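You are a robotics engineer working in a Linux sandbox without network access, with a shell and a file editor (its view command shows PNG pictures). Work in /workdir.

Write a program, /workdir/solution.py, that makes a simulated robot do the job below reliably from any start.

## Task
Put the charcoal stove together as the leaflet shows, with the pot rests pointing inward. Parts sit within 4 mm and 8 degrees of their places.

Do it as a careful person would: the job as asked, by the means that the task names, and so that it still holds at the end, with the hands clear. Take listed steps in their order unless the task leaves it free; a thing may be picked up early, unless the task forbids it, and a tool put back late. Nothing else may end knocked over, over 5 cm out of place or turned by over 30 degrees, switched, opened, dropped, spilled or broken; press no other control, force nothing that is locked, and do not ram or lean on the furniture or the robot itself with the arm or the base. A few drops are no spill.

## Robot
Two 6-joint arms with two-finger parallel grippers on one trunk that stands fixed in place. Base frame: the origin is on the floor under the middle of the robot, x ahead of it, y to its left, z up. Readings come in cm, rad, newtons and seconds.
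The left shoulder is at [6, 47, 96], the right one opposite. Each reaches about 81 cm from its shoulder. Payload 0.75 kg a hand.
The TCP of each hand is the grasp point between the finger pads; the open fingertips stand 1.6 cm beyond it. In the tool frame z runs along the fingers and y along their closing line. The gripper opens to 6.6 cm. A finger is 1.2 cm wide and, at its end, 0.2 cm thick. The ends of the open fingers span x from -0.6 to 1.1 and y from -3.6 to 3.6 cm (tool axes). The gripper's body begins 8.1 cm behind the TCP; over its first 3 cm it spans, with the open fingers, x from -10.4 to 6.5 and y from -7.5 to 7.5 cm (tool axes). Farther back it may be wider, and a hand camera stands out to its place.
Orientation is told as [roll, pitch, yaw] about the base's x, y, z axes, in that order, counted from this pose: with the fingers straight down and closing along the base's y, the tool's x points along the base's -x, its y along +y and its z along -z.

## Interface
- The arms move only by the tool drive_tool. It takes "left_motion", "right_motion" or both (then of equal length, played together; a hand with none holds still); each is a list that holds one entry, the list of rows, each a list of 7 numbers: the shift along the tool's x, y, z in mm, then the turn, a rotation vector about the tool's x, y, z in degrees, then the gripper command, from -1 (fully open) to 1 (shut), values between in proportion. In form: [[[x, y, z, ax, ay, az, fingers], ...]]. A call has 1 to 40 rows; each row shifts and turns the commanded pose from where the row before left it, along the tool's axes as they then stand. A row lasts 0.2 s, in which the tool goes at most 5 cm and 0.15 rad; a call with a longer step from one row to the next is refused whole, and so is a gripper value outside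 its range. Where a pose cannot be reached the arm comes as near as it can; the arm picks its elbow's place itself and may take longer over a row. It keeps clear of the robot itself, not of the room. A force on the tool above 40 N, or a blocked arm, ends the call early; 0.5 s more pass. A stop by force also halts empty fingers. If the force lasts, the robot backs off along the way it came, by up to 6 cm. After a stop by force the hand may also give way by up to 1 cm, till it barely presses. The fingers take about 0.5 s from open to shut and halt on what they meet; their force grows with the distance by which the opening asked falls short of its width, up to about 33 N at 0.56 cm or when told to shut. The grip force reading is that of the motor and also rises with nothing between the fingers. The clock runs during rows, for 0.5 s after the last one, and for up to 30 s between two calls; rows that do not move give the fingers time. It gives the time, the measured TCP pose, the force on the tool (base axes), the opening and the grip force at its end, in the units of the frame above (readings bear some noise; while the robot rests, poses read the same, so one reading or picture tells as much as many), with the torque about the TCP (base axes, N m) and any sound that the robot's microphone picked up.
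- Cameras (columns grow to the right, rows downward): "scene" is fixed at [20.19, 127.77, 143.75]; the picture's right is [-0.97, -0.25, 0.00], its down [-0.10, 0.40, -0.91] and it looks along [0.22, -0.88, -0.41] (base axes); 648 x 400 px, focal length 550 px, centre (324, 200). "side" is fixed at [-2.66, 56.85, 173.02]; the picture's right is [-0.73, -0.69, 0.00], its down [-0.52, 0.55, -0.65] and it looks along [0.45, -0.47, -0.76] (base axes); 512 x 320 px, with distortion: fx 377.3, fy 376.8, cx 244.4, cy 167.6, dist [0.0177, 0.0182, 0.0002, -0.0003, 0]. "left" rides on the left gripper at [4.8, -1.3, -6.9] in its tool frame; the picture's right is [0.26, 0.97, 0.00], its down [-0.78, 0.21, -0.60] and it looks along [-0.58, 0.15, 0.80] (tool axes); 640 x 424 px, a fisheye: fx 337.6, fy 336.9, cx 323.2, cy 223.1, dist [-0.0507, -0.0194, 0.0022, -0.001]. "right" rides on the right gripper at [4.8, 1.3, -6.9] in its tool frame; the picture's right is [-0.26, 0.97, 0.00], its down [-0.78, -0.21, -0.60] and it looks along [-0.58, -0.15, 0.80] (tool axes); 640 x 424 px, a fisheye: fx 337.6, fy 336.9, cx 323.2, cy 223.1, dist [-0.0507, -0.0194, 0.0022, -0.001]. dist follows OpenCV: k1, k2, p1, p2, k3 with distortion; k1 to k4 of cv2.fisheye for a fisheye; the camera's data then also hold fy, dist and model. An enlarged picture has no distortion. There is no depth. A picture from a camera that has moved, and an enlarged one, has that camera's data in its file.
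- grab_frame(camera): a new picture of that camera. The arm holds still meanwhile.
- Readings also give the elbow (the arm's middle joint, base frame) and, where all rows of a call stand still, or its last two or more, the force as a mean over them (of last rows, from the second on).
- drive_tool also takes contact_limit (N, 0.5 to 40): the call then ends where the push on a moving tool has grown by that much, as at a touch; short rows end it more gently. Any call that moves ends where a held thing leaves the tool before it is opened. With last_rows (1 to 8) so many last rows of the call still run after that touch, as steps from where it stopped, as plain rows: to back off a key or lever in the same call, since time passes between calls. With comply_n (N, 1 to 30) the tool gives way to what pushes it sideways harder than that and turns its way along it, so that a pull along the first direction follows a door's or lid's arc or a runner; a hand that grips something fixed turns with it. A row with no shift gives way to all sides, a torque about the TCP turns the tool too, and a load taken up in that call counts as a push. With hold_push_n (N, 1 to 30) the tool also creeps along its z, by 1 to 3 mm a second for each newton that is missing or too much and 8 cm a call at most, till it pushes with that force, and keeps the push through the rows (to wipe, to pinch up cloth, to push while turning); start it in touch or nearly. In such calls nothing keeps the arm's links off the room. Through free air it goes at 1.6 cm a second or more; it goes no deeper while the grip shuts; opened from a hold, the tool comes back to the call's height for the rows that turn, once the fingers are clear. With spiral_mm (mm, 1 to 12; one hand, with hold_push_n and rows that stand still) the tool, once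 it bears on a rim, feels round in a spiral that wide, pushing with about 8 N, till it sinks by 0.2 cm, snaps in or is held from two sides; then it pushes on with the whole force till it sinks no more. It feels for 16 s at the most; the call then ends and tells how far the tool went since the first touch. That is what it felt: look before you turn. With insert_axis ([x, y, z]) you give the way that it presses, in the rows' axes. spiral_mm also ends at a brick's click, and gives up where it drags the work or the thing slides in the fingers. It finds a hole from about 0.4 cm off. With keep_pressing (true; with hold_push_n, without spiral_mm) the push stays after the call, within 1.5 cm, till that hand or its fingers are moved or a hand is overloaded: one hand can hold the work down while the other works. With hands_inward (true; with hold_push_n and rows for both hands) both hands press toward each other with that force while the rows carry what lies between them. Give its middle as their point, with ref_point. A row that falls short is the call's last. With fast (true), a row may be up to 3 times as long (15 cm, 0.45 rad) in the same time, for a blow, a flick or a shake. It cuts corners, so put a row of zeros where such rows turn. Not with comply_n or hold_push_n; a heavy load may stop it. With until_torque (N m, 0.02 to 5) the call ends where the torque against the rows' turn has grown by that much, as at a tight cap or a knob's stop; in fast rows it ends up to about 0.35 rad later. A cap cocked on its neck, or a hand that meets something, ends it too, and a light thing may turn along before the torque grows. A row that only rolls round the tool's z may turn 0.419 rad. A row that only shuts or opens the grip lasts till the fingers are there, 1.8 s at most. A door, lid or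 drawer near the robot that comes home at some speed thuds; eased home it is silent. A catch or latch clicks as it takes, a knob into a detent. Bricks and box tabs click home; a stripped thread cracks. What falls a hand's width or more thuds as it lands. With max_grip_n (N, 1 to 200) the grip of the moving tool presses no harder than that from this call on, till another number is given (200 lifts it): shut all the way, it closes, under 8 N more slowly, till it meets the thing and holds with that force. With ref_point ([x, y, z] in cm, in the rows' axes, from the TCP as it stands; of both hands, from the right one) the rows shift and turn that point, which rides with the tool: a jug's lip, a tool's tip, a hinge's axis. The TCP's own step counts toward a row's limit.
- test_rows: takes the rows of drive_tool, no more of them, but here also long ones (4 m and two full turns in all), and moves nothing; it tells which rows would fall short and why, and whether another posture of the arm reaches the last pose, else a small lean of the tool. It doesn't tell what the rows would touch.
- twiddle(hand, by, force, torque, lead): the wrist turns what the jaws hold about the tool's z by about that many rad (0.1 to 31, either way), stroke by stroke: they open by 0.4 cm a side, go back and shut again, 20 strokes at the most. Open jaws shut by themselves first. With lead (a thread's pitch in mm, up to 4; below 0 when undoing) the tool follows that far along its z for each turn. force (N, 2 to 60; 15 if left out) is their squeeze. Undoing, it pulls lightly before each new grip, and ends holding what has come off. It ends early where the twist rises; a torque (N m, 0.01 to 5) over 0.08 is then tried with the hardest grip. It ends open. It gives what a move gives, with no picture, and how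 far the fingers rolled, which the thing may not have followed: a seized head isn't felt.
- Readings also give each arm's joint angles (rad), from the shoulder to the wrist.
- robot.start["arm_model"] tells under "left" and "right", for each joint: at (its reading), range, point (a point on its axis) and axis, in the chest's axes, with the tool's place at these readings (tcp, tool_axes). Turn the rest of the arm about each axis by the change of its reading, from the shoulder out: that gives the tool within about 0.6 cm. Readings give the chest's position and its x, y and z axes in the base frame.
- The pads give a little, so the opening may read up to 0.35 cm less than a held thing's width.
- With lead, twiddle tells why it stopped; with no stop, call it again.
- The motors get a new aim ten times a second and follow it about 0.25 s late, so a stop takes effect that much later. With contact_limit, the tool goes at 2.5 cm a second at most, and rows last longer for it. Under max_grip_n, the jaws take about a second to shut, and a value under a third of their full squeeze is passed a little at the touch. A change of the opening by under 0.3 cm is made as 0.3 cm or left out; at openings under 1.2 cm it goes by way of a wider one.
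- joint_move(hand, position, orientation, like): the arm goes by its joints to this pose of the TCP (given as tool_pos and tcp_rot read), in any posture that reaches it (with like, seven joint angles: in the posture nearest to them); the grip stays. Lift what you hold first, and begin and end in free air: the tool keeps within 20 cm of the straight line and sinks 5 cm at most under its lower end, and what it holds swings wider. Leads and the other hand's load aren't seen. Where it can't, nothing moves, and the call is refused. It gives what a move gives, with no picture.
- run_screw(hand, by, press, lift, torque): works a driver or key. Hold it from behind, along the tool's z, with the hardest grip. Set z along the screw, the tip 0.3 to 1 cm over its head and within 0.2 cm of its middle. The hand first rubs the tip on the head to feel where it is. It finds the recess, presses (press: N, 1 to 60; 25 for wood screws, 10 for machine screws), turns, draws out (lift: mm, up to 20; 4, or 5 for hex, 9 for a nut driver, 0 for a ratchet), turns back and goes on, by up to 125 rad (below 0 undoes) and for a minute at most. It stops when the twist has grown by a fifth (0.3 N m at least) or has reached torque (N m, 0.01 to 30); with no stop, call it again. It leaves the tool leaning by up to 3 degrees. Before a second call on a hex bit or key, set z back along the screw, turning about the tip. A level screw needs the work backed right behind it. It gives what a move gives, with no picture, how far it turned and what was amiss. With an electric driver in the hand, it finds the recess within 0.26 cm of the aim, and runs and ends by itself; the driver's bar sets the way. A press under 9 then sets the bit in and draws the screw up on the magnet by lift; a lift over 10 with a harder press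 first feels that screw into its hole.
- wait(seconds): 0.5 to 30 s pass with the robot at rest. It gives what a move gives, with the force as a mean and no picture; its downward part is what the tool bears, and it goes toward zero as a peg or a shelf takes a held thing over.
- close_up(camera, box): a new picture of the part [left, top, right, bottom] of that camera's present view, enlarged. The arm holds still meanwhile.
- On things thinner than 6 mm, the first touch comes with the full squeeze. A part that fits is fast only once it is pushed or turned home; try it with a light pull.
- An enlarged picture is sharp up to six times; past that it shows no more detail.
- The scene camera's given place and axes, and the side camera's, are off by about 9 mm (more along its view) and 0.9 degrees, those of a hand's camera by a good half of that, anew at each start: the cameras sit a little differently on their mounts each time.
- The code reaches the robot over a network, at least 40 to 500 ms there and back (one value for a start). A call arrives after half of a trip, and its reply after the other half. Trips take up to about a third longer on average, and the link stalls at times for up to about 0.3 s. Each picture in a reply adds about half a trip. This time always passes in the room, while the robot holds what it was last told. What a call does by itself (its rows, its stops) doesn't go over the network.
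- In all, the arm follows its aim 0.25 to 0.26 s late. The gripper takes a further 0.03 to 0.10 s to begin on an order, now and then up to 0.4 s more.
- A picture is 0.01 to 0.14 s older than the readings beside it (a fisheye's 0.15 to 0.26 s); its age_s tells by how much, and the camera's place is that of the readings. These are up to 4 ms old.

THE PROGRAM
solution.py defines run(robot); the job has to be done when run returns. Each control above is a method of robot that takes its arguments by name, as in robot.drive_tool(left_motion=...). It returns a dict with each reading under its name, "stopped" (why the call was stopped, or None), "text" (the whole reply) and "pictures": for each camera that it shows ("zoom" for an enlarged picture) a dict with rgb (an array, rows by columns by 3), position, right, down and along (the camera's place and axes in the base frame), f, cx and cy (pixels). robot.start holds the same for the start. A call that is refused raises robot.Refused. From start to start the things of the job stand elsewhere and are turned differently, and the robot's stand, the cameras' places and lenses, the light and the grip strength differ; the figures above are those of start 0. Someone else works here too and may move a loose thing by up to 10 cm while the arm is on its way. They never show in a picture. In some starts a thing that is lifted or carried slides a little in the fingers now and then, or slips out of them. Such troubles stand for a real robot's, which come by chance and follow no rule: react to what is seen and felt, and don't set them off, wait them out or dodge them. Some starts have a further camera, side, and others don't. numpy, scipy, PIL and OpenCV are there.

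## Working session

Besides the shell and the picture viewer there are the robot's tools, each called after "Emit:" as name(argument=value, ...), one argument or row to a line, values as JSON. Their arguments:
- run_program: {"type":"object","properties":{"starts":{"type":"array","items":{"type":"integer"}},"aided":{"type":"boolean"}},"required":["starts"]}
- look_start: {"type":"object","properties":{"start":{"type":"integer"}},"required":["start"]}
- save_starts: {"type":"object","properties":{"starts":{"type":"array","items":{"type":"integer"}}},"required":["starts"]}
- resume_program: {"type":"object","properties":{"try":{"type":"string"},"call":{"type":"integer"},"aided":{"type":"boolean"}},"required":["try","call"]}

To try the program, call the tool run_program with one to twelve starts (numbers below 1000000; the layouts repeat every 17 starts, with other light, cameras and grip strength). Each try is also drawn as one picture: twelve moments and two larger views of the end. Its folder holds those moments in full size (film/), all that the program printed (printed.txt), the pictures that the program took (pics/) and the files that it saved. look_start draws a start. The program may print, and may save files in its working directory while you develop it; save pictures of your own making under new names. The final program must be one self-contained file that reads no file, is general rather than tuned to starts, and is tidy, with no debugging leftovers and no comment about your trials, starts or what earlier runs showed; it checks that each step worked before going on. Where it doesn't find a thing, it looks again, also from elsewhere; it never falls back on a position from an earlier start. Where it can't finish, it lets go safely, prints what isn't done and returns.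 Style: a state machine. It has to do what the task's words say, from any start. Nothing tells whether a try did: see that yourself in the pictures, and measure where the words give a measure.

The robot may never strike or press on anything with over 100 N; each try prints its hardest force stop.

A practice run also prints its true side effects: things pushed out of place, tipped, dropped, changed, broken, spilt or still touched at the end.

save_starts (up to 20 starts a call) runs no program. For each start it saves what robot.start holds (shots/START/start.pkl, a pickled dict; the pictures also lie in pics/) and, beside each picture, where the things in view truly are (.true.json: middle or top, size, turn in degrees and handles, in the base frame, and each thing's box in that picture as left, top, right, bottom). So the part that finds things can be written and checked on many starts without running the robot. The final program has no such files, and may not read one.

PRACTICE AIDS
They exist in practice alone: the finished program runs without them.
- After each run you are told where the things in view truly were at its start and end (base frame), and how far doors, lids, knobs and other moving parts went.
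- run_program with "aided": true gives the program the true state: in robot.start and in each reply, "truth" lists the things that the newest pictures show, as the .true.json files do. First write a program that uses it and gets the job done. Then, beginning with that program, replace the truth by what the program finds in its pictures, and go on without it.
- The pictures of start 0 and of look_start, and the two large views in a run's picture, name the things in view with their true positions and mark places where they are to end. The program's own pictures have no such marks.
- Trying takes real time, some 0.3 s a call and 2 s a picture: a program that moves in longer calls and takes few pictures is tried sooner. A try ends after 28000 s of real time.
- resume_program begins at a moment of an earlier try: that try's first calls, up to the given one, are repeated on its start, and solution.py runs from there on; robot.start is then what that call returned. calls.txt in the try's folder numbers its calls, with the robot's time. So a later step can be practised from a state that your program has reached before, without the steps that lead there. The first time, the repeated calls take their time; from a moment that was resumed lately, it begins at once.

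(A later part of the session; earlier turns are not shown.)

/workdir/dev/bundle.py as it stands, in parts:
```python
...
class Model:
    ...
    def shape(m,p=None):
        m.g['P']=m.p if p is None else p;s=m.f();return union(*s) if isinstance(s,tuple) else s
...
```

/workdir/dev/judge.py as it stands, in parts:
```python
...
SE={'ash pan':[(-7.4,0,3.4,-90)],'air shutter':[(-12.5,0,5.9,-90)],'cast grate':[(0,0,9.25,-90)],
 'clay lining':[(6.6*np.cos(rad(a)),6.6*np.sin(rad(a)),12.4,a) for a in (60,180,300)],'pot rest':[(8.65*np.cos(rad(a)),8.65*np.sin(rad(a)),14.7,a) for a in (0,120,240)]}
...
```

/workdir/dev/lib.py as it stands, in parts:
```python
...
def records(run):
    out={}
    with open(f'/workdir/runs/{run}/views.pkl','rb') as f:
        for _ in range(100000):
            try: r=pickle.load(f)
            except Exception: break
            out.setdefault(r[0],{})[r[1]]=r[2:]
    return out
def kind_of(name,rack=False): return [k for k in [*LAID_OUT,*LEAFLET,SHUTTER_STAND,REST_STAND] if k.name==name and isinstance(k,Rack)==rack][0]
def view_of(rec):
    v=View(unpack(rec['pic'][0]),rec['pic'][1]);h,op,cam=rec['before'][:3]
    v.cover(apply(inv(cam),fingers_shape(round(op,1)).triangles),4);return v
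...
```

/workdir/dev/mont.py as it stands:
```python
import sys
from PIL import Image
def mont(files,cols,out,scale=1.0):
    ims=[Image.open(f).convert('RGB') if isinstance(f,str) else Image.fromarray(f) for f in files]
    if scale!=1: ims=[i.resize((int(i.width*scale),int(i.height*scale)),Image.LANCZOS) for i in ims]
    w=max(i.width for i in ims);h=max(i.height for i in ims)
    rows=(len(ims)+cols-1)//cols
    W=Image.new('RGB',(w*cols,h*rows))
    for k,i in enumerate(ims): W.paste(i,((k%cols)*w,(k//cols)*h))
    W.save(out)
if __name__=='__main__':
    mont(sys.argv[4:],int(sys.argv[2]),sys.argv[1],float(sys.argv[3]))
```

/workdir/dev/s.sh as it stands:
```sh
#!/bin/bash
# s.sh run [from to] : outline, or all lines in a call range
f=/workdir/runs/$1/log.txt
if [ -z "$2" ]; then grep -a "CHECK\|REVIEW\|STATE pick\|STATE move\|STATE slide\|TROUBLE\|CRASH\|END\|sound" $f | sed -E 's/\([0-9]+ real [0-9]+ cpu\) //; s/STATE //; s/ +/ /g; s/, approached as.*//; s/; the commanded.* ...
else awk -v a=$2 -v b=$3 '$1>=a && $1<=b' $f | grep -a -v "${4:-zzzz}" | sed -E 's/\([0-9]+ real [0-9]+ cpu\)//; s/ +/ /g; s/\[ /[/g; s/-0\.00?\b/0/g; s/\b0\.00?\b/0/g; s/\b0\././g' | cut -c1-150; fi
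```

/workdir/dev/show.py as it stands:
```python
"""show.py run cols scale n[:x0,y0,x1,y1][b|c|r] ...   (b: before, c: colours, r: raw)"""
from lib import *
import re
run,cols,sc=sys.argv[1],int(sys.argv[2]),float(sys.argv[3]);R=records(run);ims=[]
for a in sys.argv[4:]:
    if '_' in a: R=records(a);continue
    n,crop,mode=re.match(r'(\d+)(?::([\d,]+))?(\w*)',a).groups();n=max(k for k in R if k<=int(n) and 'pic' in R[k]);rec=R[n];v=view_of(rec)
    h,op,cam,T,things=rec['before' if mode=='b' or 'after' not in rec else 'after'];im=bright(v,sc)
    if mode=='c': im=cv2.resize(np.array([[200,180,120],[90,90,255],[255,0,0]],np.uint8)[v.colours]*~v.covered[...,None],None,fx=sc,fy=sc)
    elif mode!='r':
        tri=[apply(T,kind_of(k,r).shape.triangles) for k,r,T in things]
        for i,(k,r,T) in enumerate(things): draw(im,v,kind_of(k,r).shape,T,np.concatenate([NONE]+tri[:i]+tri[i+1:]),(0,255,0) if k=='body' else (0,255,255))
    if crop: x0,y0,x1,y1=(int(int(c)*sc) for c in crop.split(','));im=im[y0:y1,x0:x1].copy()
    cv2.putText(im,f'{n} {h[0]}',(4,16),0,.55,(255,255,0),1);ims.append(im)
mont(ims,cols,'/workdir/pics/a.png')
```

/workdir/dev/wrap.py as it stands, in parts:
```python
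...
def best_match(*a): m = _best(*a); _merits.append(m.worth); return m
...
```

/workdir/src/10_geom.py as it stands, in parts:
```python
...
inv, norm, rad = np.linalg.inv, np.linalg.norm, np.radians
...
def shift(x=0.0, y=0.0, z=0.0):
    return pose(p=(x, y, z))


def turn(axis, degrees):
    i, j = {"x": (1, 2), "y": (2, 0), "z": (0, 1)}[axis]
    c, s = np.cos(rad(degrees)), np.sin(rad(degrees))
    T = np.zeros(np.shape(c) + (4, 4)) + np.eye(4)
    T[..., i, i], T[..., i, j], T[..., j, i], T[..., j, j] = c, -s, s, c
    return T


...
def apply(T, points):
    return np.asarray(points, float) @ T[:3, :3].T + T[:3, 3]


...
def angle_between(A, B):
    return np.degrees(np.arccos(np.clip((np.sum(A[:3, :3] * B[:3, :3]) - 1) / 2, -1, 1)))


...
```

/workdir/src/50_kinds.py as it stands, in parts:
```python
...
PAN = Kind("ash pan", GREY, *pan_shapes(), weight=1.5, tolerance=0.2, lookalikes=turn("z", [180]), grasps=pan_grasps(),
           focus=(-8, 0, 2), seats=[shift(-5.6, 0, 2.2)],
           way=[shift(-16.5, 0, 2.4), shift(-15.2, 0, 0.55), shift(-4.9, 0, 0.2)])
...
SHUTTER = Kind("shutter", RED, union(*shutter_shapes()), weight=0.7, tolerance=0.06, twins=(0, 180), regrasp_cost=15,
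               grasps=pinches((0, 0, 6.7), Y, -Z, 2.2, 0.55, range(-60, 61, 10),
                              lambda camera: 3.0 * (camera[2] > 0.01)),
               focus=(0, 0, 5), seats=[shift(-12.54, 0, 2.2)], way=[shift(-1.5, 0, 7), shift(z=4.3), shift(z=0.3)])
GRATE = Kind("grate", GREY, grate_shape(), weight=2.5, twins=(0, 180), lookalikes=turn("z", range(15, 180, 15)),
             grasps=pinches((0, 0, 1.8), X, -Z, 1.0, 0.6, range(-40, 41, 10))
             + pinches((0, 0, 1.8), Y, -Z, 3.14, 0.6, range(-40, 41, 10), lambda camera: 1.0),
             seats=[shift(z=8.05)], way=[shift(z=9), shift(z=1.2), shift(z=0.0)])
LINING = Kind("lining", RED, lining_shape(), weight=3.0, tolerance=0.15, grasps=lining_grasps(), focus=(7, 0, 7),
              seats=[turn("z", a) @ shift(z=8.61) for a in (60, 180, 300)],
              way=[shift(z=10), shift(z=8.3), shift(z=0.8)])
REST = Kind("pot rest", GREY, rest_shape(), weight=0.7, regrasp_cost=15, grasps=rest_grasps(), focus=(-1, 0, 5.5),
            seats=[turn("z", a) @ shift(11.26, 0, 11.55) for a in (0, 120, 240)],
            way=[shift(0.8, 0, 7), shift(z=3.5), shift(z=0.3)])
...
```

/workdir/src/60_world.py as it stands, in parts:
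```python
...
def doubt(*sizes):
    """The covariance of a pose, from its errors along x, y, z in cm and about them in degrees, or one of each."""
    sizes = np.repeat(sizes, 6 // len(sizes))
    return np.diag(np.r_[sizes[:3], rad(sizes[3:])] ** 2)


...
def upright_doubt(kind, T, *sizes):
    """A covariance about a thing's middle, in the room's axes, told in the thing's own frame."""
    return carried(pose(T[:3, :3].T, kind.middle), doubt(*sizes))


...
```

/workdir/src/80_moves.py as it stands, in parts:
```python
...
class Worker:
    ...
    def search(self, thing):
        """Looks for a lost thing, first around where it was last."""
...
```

View /workdir/pics/a.png

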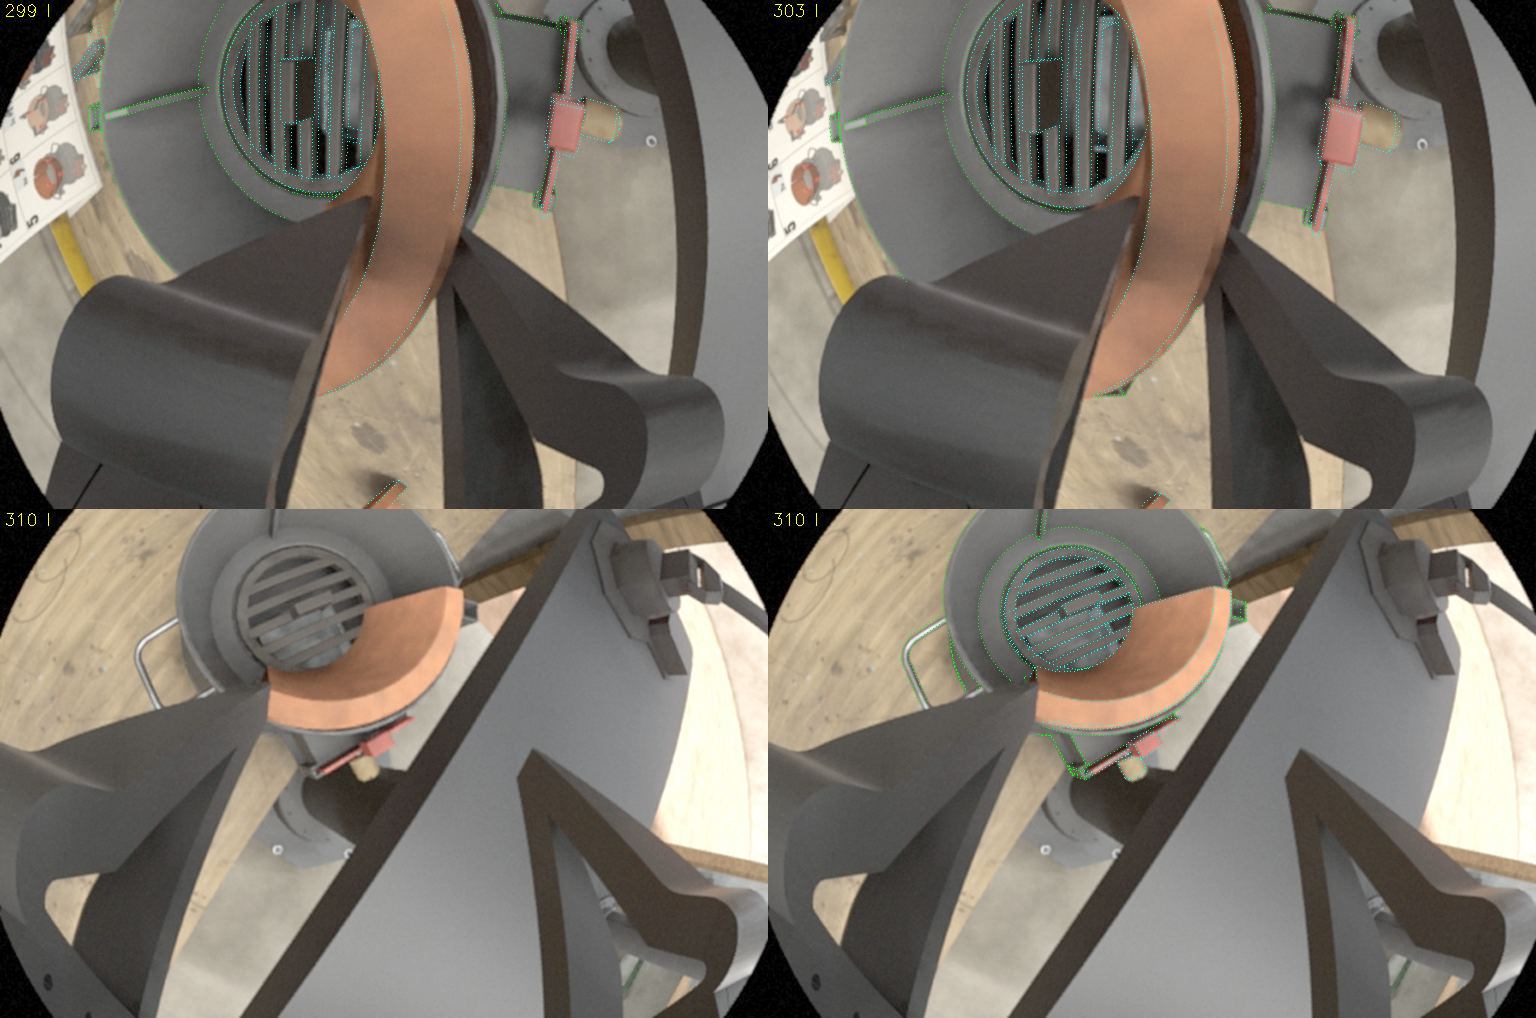

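```bash
cd /workdir; dev/s.sh 022_start15; grep -a -B7 -A1 "left the tool" runs/0*/log.txt | grep -a -v TROUBLE | sed -E 's/runs\///; s/log.txt//; s/ +/ /g' | cut -c1-170 | head -70
```

```text
33 82s pick grate right to BENCH [ 56. -54. 1.] cost 7.6 at [40.4 -8.5 75.4] tilt 0 [0. 0.4 2.8]
62 128s pick ash pan right to body [-12. 0. 4.] cost 0.3 at [ 39.2 -32.4 75.1] tilt 20 [-4.4 -3.7 2.7]
74 153s !! sound thud
75 154s TROUBLE stopped in row 11 (right hand): the held thing left the tool
80 162s pick ash pan right to body [-12. 0. 4.] cost 0.6 at [ 41.9 -23.5 75.3] tilt 30 [-4.6 -3.7 2.7]
113 208s CHECK ash pan None [-4.80 0.08 -0.08|0.0 0.1 -0.2]
113 208s slide_pan (213 real 26 cpu)
132 234s CHECK ash pan 0 [-0.08 0.16 -0.03|1.2 0.5 1.0]
132 234s pick shutter right to body [-13. 0. 6.] cost 1.4 at [ 46.3 -40.2 78.9] tilt 20 [-0. 0. 7.8]
148 256s TROUBLE stopped in row 1 (right hand): the held thing left the tool
156 276s END (289 real 31 cpu)
019_start3/-138 311s STATE recover (319 real 37 cpu)
019_start3/-139 313s move r [ 29.1 -22.6 85.8] err [-0.03 0.05 -0.14] F [ 0. 2. -4.]
019_start3/-139 313s STATE check (321 real 37 cpu)
019_start3/-139 313s STATE choose (321 real 37 cpu)
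019_start3/-139 313s STATE put (322 real 37 cpu)
019_start3/-140 319s !! drive_tool time: 318.8 | left_tool_pos: [20.63, 46.2, 108.79] | left_tcp_rot: [-0.01, -0.018, 0.0] | left_ft_force: [0.3, 0.5, 0.4] | left_ft_torq
019_start3/-141 320s !! joint_move time: 319.9 | left_tool_pos: [20.63, 46.2, 108.79] | left_tcp_rot: [-0.01, -0.018, 0.0] | left_ft_force: [-0.2, 0.0, -0.5] | left_ft_to
019_start3/-141 320s STATE recover (328 real 38 cpu)
--
022_start15/-69 144s move r [ 35.9 -29.3 76.6] err [-0.03 0.06 -0.02] F [-0. 1. 2.]
022_start15/-70 144s see r ash pan True [0.72] [-0.01 -0.01 0.02|0.1 0.1 0.0] 
022_start15/-70 144s off beside 0.05 short -0.01
022_start15/-71 146s fingers [('r', 0.0, 0.24, 32.9)]
022_start15/-72 148s move r [ 36. -29.2 81. ] err [0.04 0.13 0.36] F [-0. 1. -5.]
022_start15/-73 148s see r ash pan True [0.72] [0.00 -0.02 -0.02|-0.1 0.1 0.1] grip[-0.03 -0.03 -0.04|0.1 -0.0 -0.2]
022_start15/-73 148s STATE put (150 real 22 cpu)
022_start15/:74 153s !! drive_tool right [38.13, -19.07, 87.23] [0.864, 0.349, 0.0, 1.784, -0.382, 0.997, 1.672] stopped in row 11 (right hand): the held thing left the t
022_start15/-74 153s !! sound thud
022_start15/-75 154s STATE recover (153 real 22 cpu)
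--
022_start15/-142 250s move r [ 46.8 -39.3 83.3] err [-0.04 0.04 -0.05] F [ 2. 1. -2.]
022_start15/-143 250s see r shutter True [0.78] [0.02 -0.00 0.03|-0.0 -0.0 0.0] 
022_start15/-143 250s off beside 0.11 short -0.06
022_start15/-144 252s fingers [('r', 0.0, 2.11, 33.2)]
022_start15/-145 254s move r [ 46.8 -39.4 87.3] err [-0. 0.13 0.01] F [ 1. 0. -4.]
022_start15/-146 254s see r shutter True [0.79] [-0.02 -0.01 -0.37|-0.1 -0.5 0.1] grip[0.08 -0.00 0.29|0.1 -0.7 -0.2]
022_start15/-146 254s STATE put (270 real 28 cpu)
022_start15/:147 255s !! drive_tool right [46.92, -39.37, 87.53] [0.225, 0.159, 0.0, 2.087, -0.175, 0.513, 0.209] stopped in row 1 (right hand): the held thing left the t
022_start15/-148 256s STATE recover (272 real 29 cpu)
--
022_start17/-285 544s move l [55.6 27.3 82. ] err [-0.03 -0.04 0.07] F [3. 0. 0.]
022_start17/-286 544s see l lining True [0.76] [-0.02 0.00 0.01|-0.0 0.0 -0.0] 
022_start17/-286 544s off beside 0.05 short 0.04
022_start17/-287 547s fingers [('l', 0.0, 1.64, 28.3)]
022_start17/-288 549s move l [55.4 27.4 85.6] err [-0.1 0.11 -0.29] F [ 0. 0. -6.]
022_start17/-289 549s see l lining True [0.72] [0.09 0.07 0.02|-0.1 1.2 -0.0] grip[-0.06 0.16 -0.06|1.2 -0.3 0.1]
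022_start17/-289 549s STATE put (551 real 38 cpu)
022_start17/:290 552s !! drive_tool left [56.25, 27.1, 94.56] [0.241, 0.609, 0.0, 1.1, 0.384, 1.353, -0.002] stopped in row 5 (left hand): the held thing left the tool; t
022_start17/-291 553s STATE recover (554 real 38 cpu)
```

```bash
cd /workdir; dev/s.sh 022_start15 147 160; cd dev; python3 show.py 022_start15 2 1.1 146 152 154r 156 && echo ok; python3 - <<'E'
from lib import *
R=records('022_start15')
print([t for t in R[156]['pic'][2] if 'shutter' in t['name']])
E
```

```text
147 255s !! drive_tool right [46.92, -39.37, 87.53] [.225, .159, 0, 2.087, -.175, .513, .209] stopped in row 1 (right hand): the held thing left the t
148 256s TROUBLE stopped in row 1 (right hand): the held thing left the tool; the commanded pose is now the measured one
148 256s STATE recover 
148 256s STATE check 
149 259s move r [37.2 -43. 98. ] err [-.06 -.2 .24] F [3. . -.]
150 261s fingers [('r', 6.6, 6.6, .1)]
151 261s find r shutter .60 [49.96 -39.4 .5 ] 0 85
152 264s move r [44.3 -41.8 88.5] err [-.07 .02 -.34] F [-2. -. .]
153 264s find r shutter .42 [50.44 -39.91 .5 ] 11 85
154 269s move r [50.2 -47.4 87.3] err [.08 -.05 -.14] F [-4. . 1.]
155 269s find r shutter .63 [49.49 -39.14 .5 ] 0 85
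155 269s STATE choose 
156 276s move r [20.8 -45.9 109.2] err [-.25 .1 .2 ] F [2. . 1.]
156 276s END 
okTraceback (most recent call last):
  File "<stdin>", line 3, in <module>
KeyError: 156
```

View /workdir/pics/a.png

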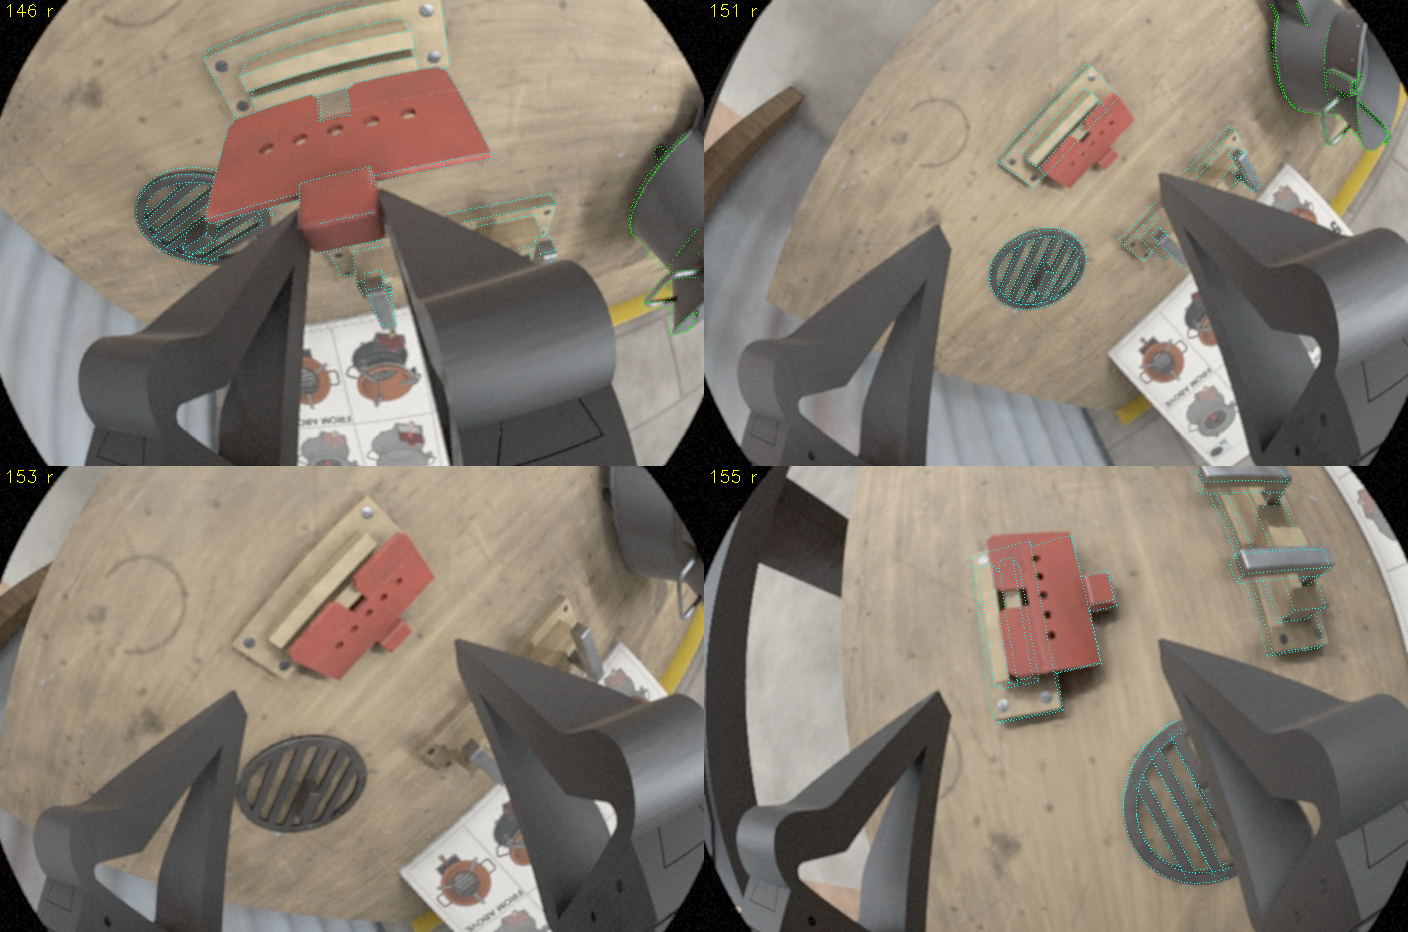

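```bash
cd /workdir; cat > dev/slides.py <<'E'
import re,sys,glob,numpy as np
for f in sorted(sum((glob.glob('/workdir/runs/%s*/log.txt'%a) for a in sys.argv[1:]),[])):
    last=None;n=0;out=[]
    for l in open(f,errors='ignore'):
        if 'STATE pick' in l: last=np.zeros(6);n+=1
        if 'STATE slide' in l: last=None
        m=re.search(r'see . (\D+) True.*grip\[(.*)\]',l)
        if m and last is not None:
            g=np.array(m[2].replace('|',' ').split(),float);d=g-last;last=g
            if np.linalg.norm(d[:3])>.25 or np.linalg.norm(d[3:])>5: out.append('   %s %s %s'%(l.split()[0],m[1],d.round(1).tolist()))
        if 'TROUBLE' in l and 'left the tool' in l: out.append('   %s OUT'%l.split()[0])
    print(f.split('/')[-2],n,'picks');print(*out[:8],sep='\n')
E
python3 dev/slides.py 019 022; tail -5 runs/022_start15/printed.txt; ls runs/022_start15; sed -n 145,149p runs/022_start15/calls.txt | cut -c1-250
```

```text
019_start0 27 picks

019_start1 6 picks
   275 lining [-0.3, -0.1, -0.0, -0.9, 1.5, 0.5]
019_start3 13 picks
   64 grate [0.0, -0.0, 0.8, -0.3, -0.1, 0.1]
   93 ash pan [-0.1, -0.1, 0.0, -1.6, 13.7, 0.1]
   95 ash pan [-0.4, -0.0, 0.3, -6.5, 13.8, 3.4]
   100 ash pan [0.4, 0.1, -0.4, 6.7, -10.4, -2.0]
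   104 ash pan [-0.1, 0.0, 0.0, -3.3, 11.7, 1.4]
   141 OUT
   160 ash pan [-0.1, -0.0, -0.1, -1.5, 13.5, -0.2]
   163 ash pan [0.2, -0.1, -0.0, -7.4, 13.5, 1.2]
019_start9 11 picks
   305 lining [-0.2, -0.1, 0.1, -3.7, 0.1, 0.8]
   356 pot rest [-0.4, 0.0, -0.4, -0.3, 9.2, 0.8]
   372 pot rest [-0.4, 0.0, 0.3, 2.4, 3.1, 0.5]
   374 pot rest [-0.2, -0.0, 0.3, -0.3, 1.7, -0.1]
   395 pot rest [0.2, 0.0, -0.3, -0.9, 0.7, 0.3]
022_start11 6 picks
   448 lining [-0.1, -0.2, 0.0, -1.6, 12.5, -1.6]
   565 lining [-0.0, 0.0, -0.0, -0.2, 14.0, 0.2]
   662 lining [0.0, 0.0, -0.0, -0.5, 12.2, 0.6]
   1141 lining [-0.1, 0.2, 0.2, -0.2, -51.3, -1.1]
022_start15 4 picks
   75 OUT
   146 shutter [0.1, -0.0, 0.3, 0.1, -0.7, -0.2]
   148 OUT
022_start17 11 picks
   291 OUT
   393 lining [0.3, 0.0, 0.4, -0.5, 3.6, 0.8]
   452 pot rest [0.2, 0.0, -0.2, 0.2, 2.2, -0.2]
   486 pot rest [0.2, 0.0, -0.2, -1.0, -0.1, -0.3]
022_start18 9 picks
   253 lining [-0.2, -0.0, -0.3, -0.0, 0.3, 0.2]
022_start3 10 picks
   141 shutter [0.1, 0.0, 0.6, -0.6, 0.4, -0.1]
   215 grate [0.0, 0.0, 0.5, 0.5, -0.5, -0.1]
   349 lining [0.4, -0.0, 0.1, 3.7, 1.8, 0.9]
   391 pot rest [-0.1, 0.0, -0.3, 0.3, 7.0, 0.6]
   393 pot rest [-0.1, -0.0, 0.4, -0.5, 6.8, 0.0]
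   418 pot rest [-0.1, 0.0, -0.2, -0.4, 2.8, 0.6]
022_start8 13 picks
   352 lining [-0.0, 0.0, -0.4, 1.3, 1.7, 0.9]
Trouble: stopped in row 11 (right hand): the held thing left the tool; the commanded pose is now the measured one
Trouble: stopped in row 1 (right hand): the held thing left the tool; the commanded pose is now the measured one
Not fitted: shutter, grate, lining, lining, lining, pot rest, pot rest, pot rest
calls.txt
film
film.png
log.txt
moves.pkl
pics
printed.txt
solution.py
state_0.pkl
state_110.pkl
state_113.pkl
state_129.pkl
state_132.pkl
state_146.pkl
state_148.pkl
state_155.pkl
state_33.pkl
state_45.pkl
state_59.pkl
state_62.pkl
state_73.pkl
state_75.pkl
state_80.pkl
state_90.pkl
views.pkl
145 253.7 s drive_tool
146 254.0 s grab_frame
147 255.0 s drive_tool
148 256.0 s joint_move
149 259.2 s drive_tool
```

```bash
cd /workdir/dev; cat lib.py | head -40; cat > a_seat.py <<'E'
from judge import *
PL={PAN:(0.5,0.2,0.03,0.5,0.5,2),SHUTTER:(0.08,0.15,0.3,1,2.5,1.5),GRATE:(0.2,0.2,0.04,0.6,0.6,4),LINING:(0.3,0.3,0.04,0.6,0.6,3),REST:(0.05,0.05,0.3,2,2,4)}
NM={PAN:'ash pan',SHUTTER:'air shutter',GRATE:'cast grate',LINING:'clay lining',REST:'pot rest'}
res={k:[] for k in PL}
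for run in sys.argv[1:]:
    R=records(run)
    for n,rec in R.items():
        if 'pic' not in rec or 'after' not in rec: continue
        h,op,cam,T,things=rec['after'];tr=rec['pic'][2]
        if op<6.3 or things[0][0]!='body' or not any(t['name']=='stove body' for t in tr): continue
        B=things[0][2]
        if norm(apply(B,(0,0,10)))>36: continue
        b=[t for t in tr if t['name']=='stove body'][0];BT=shift(*b['centre'][:2],74)@turn('z',b['yaw']+90)@shift(.5)
        v=None;tri=[apply(T,kind_of(k,r).shape.triangles) for k,r,T in things]
        for i,(k,r,T) in enumerate(things):
            kind=kind_of(k,r)
            if kind not in PL: continue
            for si,S in enumerate(kind.seats):
                if norm(apply(inv(B)@T-S,kind.middle))>1: continue
                tt=[apply(inv(BT),t['centre'])-SE[NM[kind]][si][:3] for t in tr if t['name']==NM[kind]];tt=[t for t in tt if norm(t)<1]
                if not tt: continue
                v=v or view_of(rec);sc=np.concatenate(tri[:i]+tri[i+1:]);row=[]
                for sp in (upright_doubt(kind,S,0.3,4),doubt(*PL[kind])):
                    m=best_match(v,kind.shape,B@S,sp/2,sc)
                    row.append(np.r_[apply(inv(B)@m.pose-S,kind.middle)-tt[0],angle_between(inv(B)@m.pose,S),m.score,m.length])
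                if row[0][5]>120 and row[0][4]>.45: res[kind].append(row)
for k,r in res.items():
    r=np.array(r);print(k.name,len(r))
    for j in (0,1): e=norm(r[:,j,:3],axis=1);print('  mean',r[:,j].mean(0).round(2),'sd',r[:,j,:3].std(0).round(2),'p90 %.2f max %.2f'%(np.percentile(e,90),e.max()))
E
timeout 550 python3 a_seat.py 019_start9 022_start3 022_start8 022_start17 022_start18 022_start11
```

```text
"""loads src/*.py for offline use"""
import sys,pickle,glob,json,time,os
for _f in sorted(glob.glob('/workdir/src/*.py')): exec(compile(open(_f).read(),_f,'exec'))
sys.path.insert(0,'/workdir/dev')
from mont import mont
np.set_printoptions(precision=2,suppress=True,linewidth=200)
NONE=np.zeros((0,3,3))
def bright(v,sc=1): return cv2.resize((255*(v.rgb/255)**.65).astype(np.uint8),None,fx=sc,fy=sc,interpolation=cv2.INTER_CUBIC)
def draw(im,v,sh,T,screens=NONE,col=(0,255,0)):
    sc=im.shape[0]/v.rgb.shape[0]
    for u,w in np.rint((Trace(v,sh,T,screens,3000).pixels+.5)*sc-.5).astype(int):
        if 0<=w<im.shape[0] and 0<=u<im.shape[1]: im[w,u]=col
    return im
def truth(s):
    out={}
    for f in glob.glob(f'/workdir/shots/{s}/pics/*.true.json'):
        for t in json.load(open(f))['things']: out[tuple(t['centre'])]=t
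    return list(out.values())
def unpack(p):
    return {**p,'rgb':cv2.imdecode(p['rgb'],1)} if p['rgb'].ndim<3 else p
def records(run):
    out={}
    with open(f'/workdir/runs/{run}/views.pkl','rb') as f:
        for _ in range(100000):
            try: r=pickle.load(f)
            except Exception: break
            out.setdefault(r[0],{})[r[1]]=r[2:]
    return out
def kind_of(name,rack=False): return [k for k in [*LAID_OUT,*LEAFLET,SHUTTER_STAND,REST_STAND] if k.name==name and isinstance(k,Rack)==rack][0]
def view_of(rec):
    v=View(unpack(rec['pic'][0]),rec['pic'][1]);h,op,cam=rec['before'][:3]
    v.cover(apply(inv(cam),fingers_shape(round(op,1)).triangles),4);return v
def load_state(run,n):
    class U(pickle.Unpickler):
        def persistent_load(s,i): return eval(i)
    name,d=U(open(f'/workdir/runs/{run}/state_{n}.pkl','rb')).load();J=Job.__new__(Job);J.__dict__.update(d);return name,J
def moves(run):
    out=[]
    with open(f'/workdir/runs/{run}/moves.pkl','rb') as f:
        for _ in range(100000):
ash pan 80
  mean [ -0.02   0.01   0.01   1.1    0.76 279.98] sd [0.09 0.08 0.06] p90 0.21 max 0.30
  mean [ -0.02   0.02  -0.     0.38   0.74 286.61] sd [0.14 0.07 0.  ] p90 0.20 max 0.63
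shutter 46
  mean [ -0.07   0.01   0.03   0.64   0.85 336.59] sd [0.04 0.08 0.04] p90 0.16 max 0.18
  mean [ -0.07   0.01   0.05   0.47   0.84 336.33] sd [0.04 0.09 0.06] p90 0.19 max 0.22
grate 60
  mean [  -0.02   -0.02   -0.14    1.09    0.78 1770.93] sd [0.07 0.08 0.08] p90 0.27 max 0.32
  mean [  -0.05   -0.01    0.03    0.49    0.76 1819.37] sd [0.05 0.07 0.01] p90 0.17 max 0.21
lining 146
  mean [ -0.04   0.01   0.13   0.92   0.82 736.83] sd [0.08 0.07 0.08] p90 0.27 max 0.40
  mean [ -0.02   0.01   0.02   0.84   0.8  736.73] sd [0.11 0.12 0.02] p90 0.24 max 0.35
pot rest 82
  mean [ -0.03   0.    -0.03   1.9    0.83 280.65] sd [0.09 0.07 0.06] p90 0.20 max 0.24
  mean [ -0.02   0.01  -0.04   1.36   0.81 283.43] sd [0.07 0.06 0.07] p90 0.18 max 0.27
```

```bash
cd /workdir; dev/s.sh 022_start11 99 109; dev/s.sh 022_start18 | tail -22
```

```text
99 156s move l [42.5 4.6 78.8] err [-.24 -.18 -.11] F [-4. 4. 1.]
100 156s see l ash pan True [.75] [0 0 .02|0 -.1 0] grip[-4.64 -3.70 1.50|0 -9.5 -.1]
100 156s see l body True [.85] [0 -.04 .02|0 0 0] 
100 156s off beside .24 short -.06
101 158s move l [44.2 4.7 78.8] err [-.12 -.04 -.13] F [-4. 6. 1.]
102 158s see l ash pan True [.66] [0 .01 .01|-.1 0 .1] grip[-4.65 -3.69 1.48|.1 -9.6 -.2]
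102 158s see l body True [.86] [.06 -.03 .02|0 -.1 0] 
102 158s off beside .30 short .20
103 160s move l [44.4 4.5 79. ] err [-.26 -.2 .08] F [-5. 3. -.]
104 160s see l ash pan True [.76] [0 0 .09|0 -.5 0] grip[-4.67 -3.69 1.42|.1 -10.1 -.2]
104 160s see l body True [.82] [0 .01 .01|0 0 .1] 
104 160s off beside .21 short .08
105 161s fingers [('l', 3.19, 3.19, .1)]
106 163s move l [42.8 4.5 83.7] err [-.08 -.06 -.46] F [3. -4. -2.]
106 163s STATE check 
107 166s move l [38.5 7. 94. ] err [-.14 .12 .2 ] F [3. -4. -.]
108 168s fingers [('l', 6.6, 6.61, 0)]
109 168s see l body True [.72] [-.02 -.05 -.03|.1 .2 .1] 
109 168s see l ash pan True [.73] [-.04 -.06 .13|-.6 -.3 -.6] 
109 168s see l lining True [.77] [-.15 -.23 .07|-.1 -.1 -.1] 
109 168s see l grate True [.79] [-.06 .07 -.09|-.2 -.1 .1] 
109 168s CHECK ash pan None [-.13 -.27 .38|-.7 -.2 -.6]
109 168s STATE choose 
109 168s STATE slide_pan 
276 382s CHECK lining 1 [-0.08 -0.16 0.08|0.4 -0.2 -0.6]
276 382s pick lining left to body [ 3. -6. 13.] cost 8.3 at [36.1 50.9 77.8] tilt 62 [8.2 4.6 7.5]
309 433s CHECK lining 2 [-0.20 -0.23 0.11|0.4 -0.3 0.6]
309 433s pick pot rest right to body [-4. -8. 15.] cost 0.4 at [ 54. -23.2 78.3] tilt 3 [-1. 0. 7.]
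338 468s CHECK pot rest 2 [-0.02 -0.11 0.10|-1.5 2.3 0.9]
338 468s pick pot rest right to body [-4. 8. 15.] cost 0.4 at [ 54.1 -29.2 78.3] tilt 3 [-1. 0. 7.]
366 507s CHECK pot rest 1 [-0.09 -0.01 -0.05|0.6 -2.6 -0.1]
366 507s pick pot rest right to body [ 9. 0. 15.] cost 1.6 at [ 54.2 -35.2 78.2] tilt 23 [-3.1 0. 6.8]
418 564s CHECK pot rest 0 [-0.08 -0.04 -0.18|-0.7 -0.7 -0.1]
424 575s REVIEW lining 1 [-0.05 -0.21 0.15|-0.0 -0.0 -0.6]
424 575s REVIEW lining 2 [-0.21 -0.22 0.14|0.1 -0.2 0.3]
424 575s REVIEW lining 0 [-0.12 0.09 0.09|0.0 -0.2 -0.4]
424 575s REVIEW grate 0 [0.02 -0.15 -0.20|-0.2 -0.7 -0.1]
424 575s REVIEW ash pan 0 [-0.04 -0.22 0.25|-0.5 -0.9 0.3]
424 575s REVIEW shutter 0 [-0.00 -0.01 0.16|0.6 0.0 0.0]
424 575s REVIEW pot rest 0 [-0.08 -0.06 0.00|-0.4 -2.0 0.0]
424 575s REVIEW pot rest 1 [-0.04 -0.02 -0.02|0.0 -1.7 0.7]
424 575s REVIEW pot rest 2 [-0.12 -0.02 0.09|0.8 -1.0 0.2]
428 583s CHECK lining None [-0.21 -0.22 0.14|0.2 -0.3 0.3]
428 583s CHECK ash pan None [-0.02 -0.27 0.30|-0.4 -1.8 0.2]
428 583s slide_pan (667 real 46 cpu)
430 593s END (672 real 46 cpu)
```

```bash
cd /workdir; dev/s.sh 022_start8 467 520 "move\|see . \(lining\|grate\|shutter\|ash\)" | cut -c1-125 | head -70
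```

```text
467 716s see r body True [.72] [.06 -.07 -.11|-.1 -.1 0] 
467 716s see r pot rest True [.74] [-.14 .01 -.03|1.3 -2.3 .3] 
467 716s CHECK pot rest 2 [-.13 .01 -.03|1.3 -2.3 .3]
467 716s STATE choose 
467 716s STATE pick pot rest right to body [9. . 15.] cost 1.7 at [53.1 -30.4 78.2] tilt 23 [-3.1 . 6.8]
468 717s fingers [('r', 3.6, 3.56, .1)]
470 722s see r pot rest True [.91] [.07 .05 -.08|1.3 .6 0] 
472 724s see r pot rest True [.86] [-.03 .07 .03|1.2 0 0] 
472 724s off beside .10 short -.14
474 726s see r pot rest True [.87] [-.05 .01 .03|0 -.2 .1] 
474 726s off beside .07 short -.04
475 728s fingers [('r', 0, 1.13, 29.3)]
477 729s see r pot rest True [.85] [-.03 .05 0|1.2 1.7 .3] grip[.03 .01 -.02|1.3 -1.3 .2]
477 729s STATE put 
479 734s see r pot rest True [.82] [-.02 .02 .01|.4 .6 0] grip[.04 .01 -.02|1.6 -1.9 .3]
479 734s see r body None [. .] [0 0 0|0 0 0] 
481 737s see r pot rest True [.82] [-.01 0 0|0 .3 0] grip[.05 .01 -.02|1.6 -2.2 .3]
481 737s see r body None [] [0 0 0|0 0 0] 
481 737s off beside .02 short .53
483 739s see r pot rest True [.8] [0 0 0|.1 .1 0] grip[.06 .01 -.02|1.7 -2.3 .3]
483 739s see r body None [. .] [0 0 0|0 0 0] 
483 739s off beside .16 short -.03
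485 740s see r pot rest True [.81] [-.01 0 0|0 .3 0] grip[.06 .01 -.02|1.6 -2.6 .3]
485 740s see r body None [. .] [0 0 0|0 0 0] 
485 740s off beside .15 short -.01
487 742s see r pot rest True [.83] [0 0 0|0 0 0] grip[.06 .01 -.02|1.6 -2.5 .3]
487 742s see r body None [. .] [0 0 0|0 0 0] 
487 742s off beside .14 short -.28
489 744s see r pot rest True [.81] [.01 0 0|0 -.2 0] grip[.06 .01 -.02|1.6 -2.4 .4]
489 744s see r body None [. .29] [0 0 0|0 0 0] 
489 744s off beside .07 short .11
491 746s see r pot rest True [.78] [0 0 0|0 .1 0] grip[.06 .01 -.02|1.6 -2.5 .4]
491 746s see r body None [. .] [0 0 0|0 0 0] 
491 746s off beside .10 short .34
493 748s see r pot rest True [.78] [-.01 0 .01|0 .1 0] grip[.06 .01 -.04|1.6 -2.5 .4]
493 748s see r body None [. .29] [0 0 0|0 0 0] 
493 748s off beside .28 short .35
495 750s see r pot rest True [.8] [0 0 0|0 0 0] grip[.06 .01 -.04|1.6 -2.6 .4]
495 750s see r body True [. .78] [-.02 -.57 0|0 0 2.5] 
495 750s off beside .54 short .36
497 751s see r pot rest True [.81] [.01 0 0|0 0 0] grip[.06 .01 -.04|1.6 -2.5 .4]
497 751s see r body True [.71] [.04 -.01 -.01|0 0 .1] 
497 751s off beside .57 short 1.45
499 753s see r pot rest True [.82] [-.02 0 .01|0 .2 0] grip[.06 .01 -.04|1.6 -2.8 .4]
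499 753s see r body None [] [0 0 0|0 0 0] 
499 753s off beside .23 short .88
501 755s see r pot rest True [.79] [-.01 0 .01|0 .1 -.1] grip[.06 .01 -.05|1.7 -2.9 .5]
501 755s see r body False [. .3] [0 0 0|0 0 0] 
501 755s TROUBLE the body isn't where it was
501 755s STATE recover 
502 757s STATE check 
505 773s fingers [('l', 6.6, 6.56, 0)]
506 773s see l body True [.7] [.06 .20 -.02|.2 -.1 -.6] 
506 773s STATE choose 
506 773s STATE put 
509 789s see r pot rest True [.83] [-.01 0 0|0 .1 0] grip[0 0 -.01|0 -.1 0]
509 789s see r body True [.62 .33] [.06 .05 -.07|0 -.1 .1] 
511 791s see r pot rest True [.82] [-.01 0 .01|0 .1 0] grip[0 0 -.01|0 -.2 0]
511 791s see r body True [.73] [0 -.02 -.01|0 0 0] 
511 791s off beside .23 short .29
513 793s see r pot rest True [.8] [-.01 0 0|0 .2 0] grip[0 0 -.02|0 -.4 -.1]
513 793s see r body None [. .3] [0 0 0|0 0 0] 
513 793s off beside .17 short .16
515 795s see r pot rest True [.82] [-.01 0 .01|0 .1 0] grip[0 0 -.02|0 -.5 -.1]
515 795s see r body None [. .] [0 0 0|0 0 0] 
515 795s off beside .10 short -.05
517 797s see r pot rest True [.83] [-.01 0 0|0 .2 .1] grip[0 0 -.02|.1 -.7 -.1]
517 797s see r body None [. .] [0 0 0|0 0 0] 
517 797s off beside .11 short .31
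519 798s see r pot rest True [.83] [.01 0 -.01|0 -.1 0] grip[.01 0 -.01|.1 -.6 -.2]
```

```bash
cd /workdir/dev; python3 show.py 022_start8 2 1.1 479 485 495 022_start18 385 && echo ok
```

```text
ok
```

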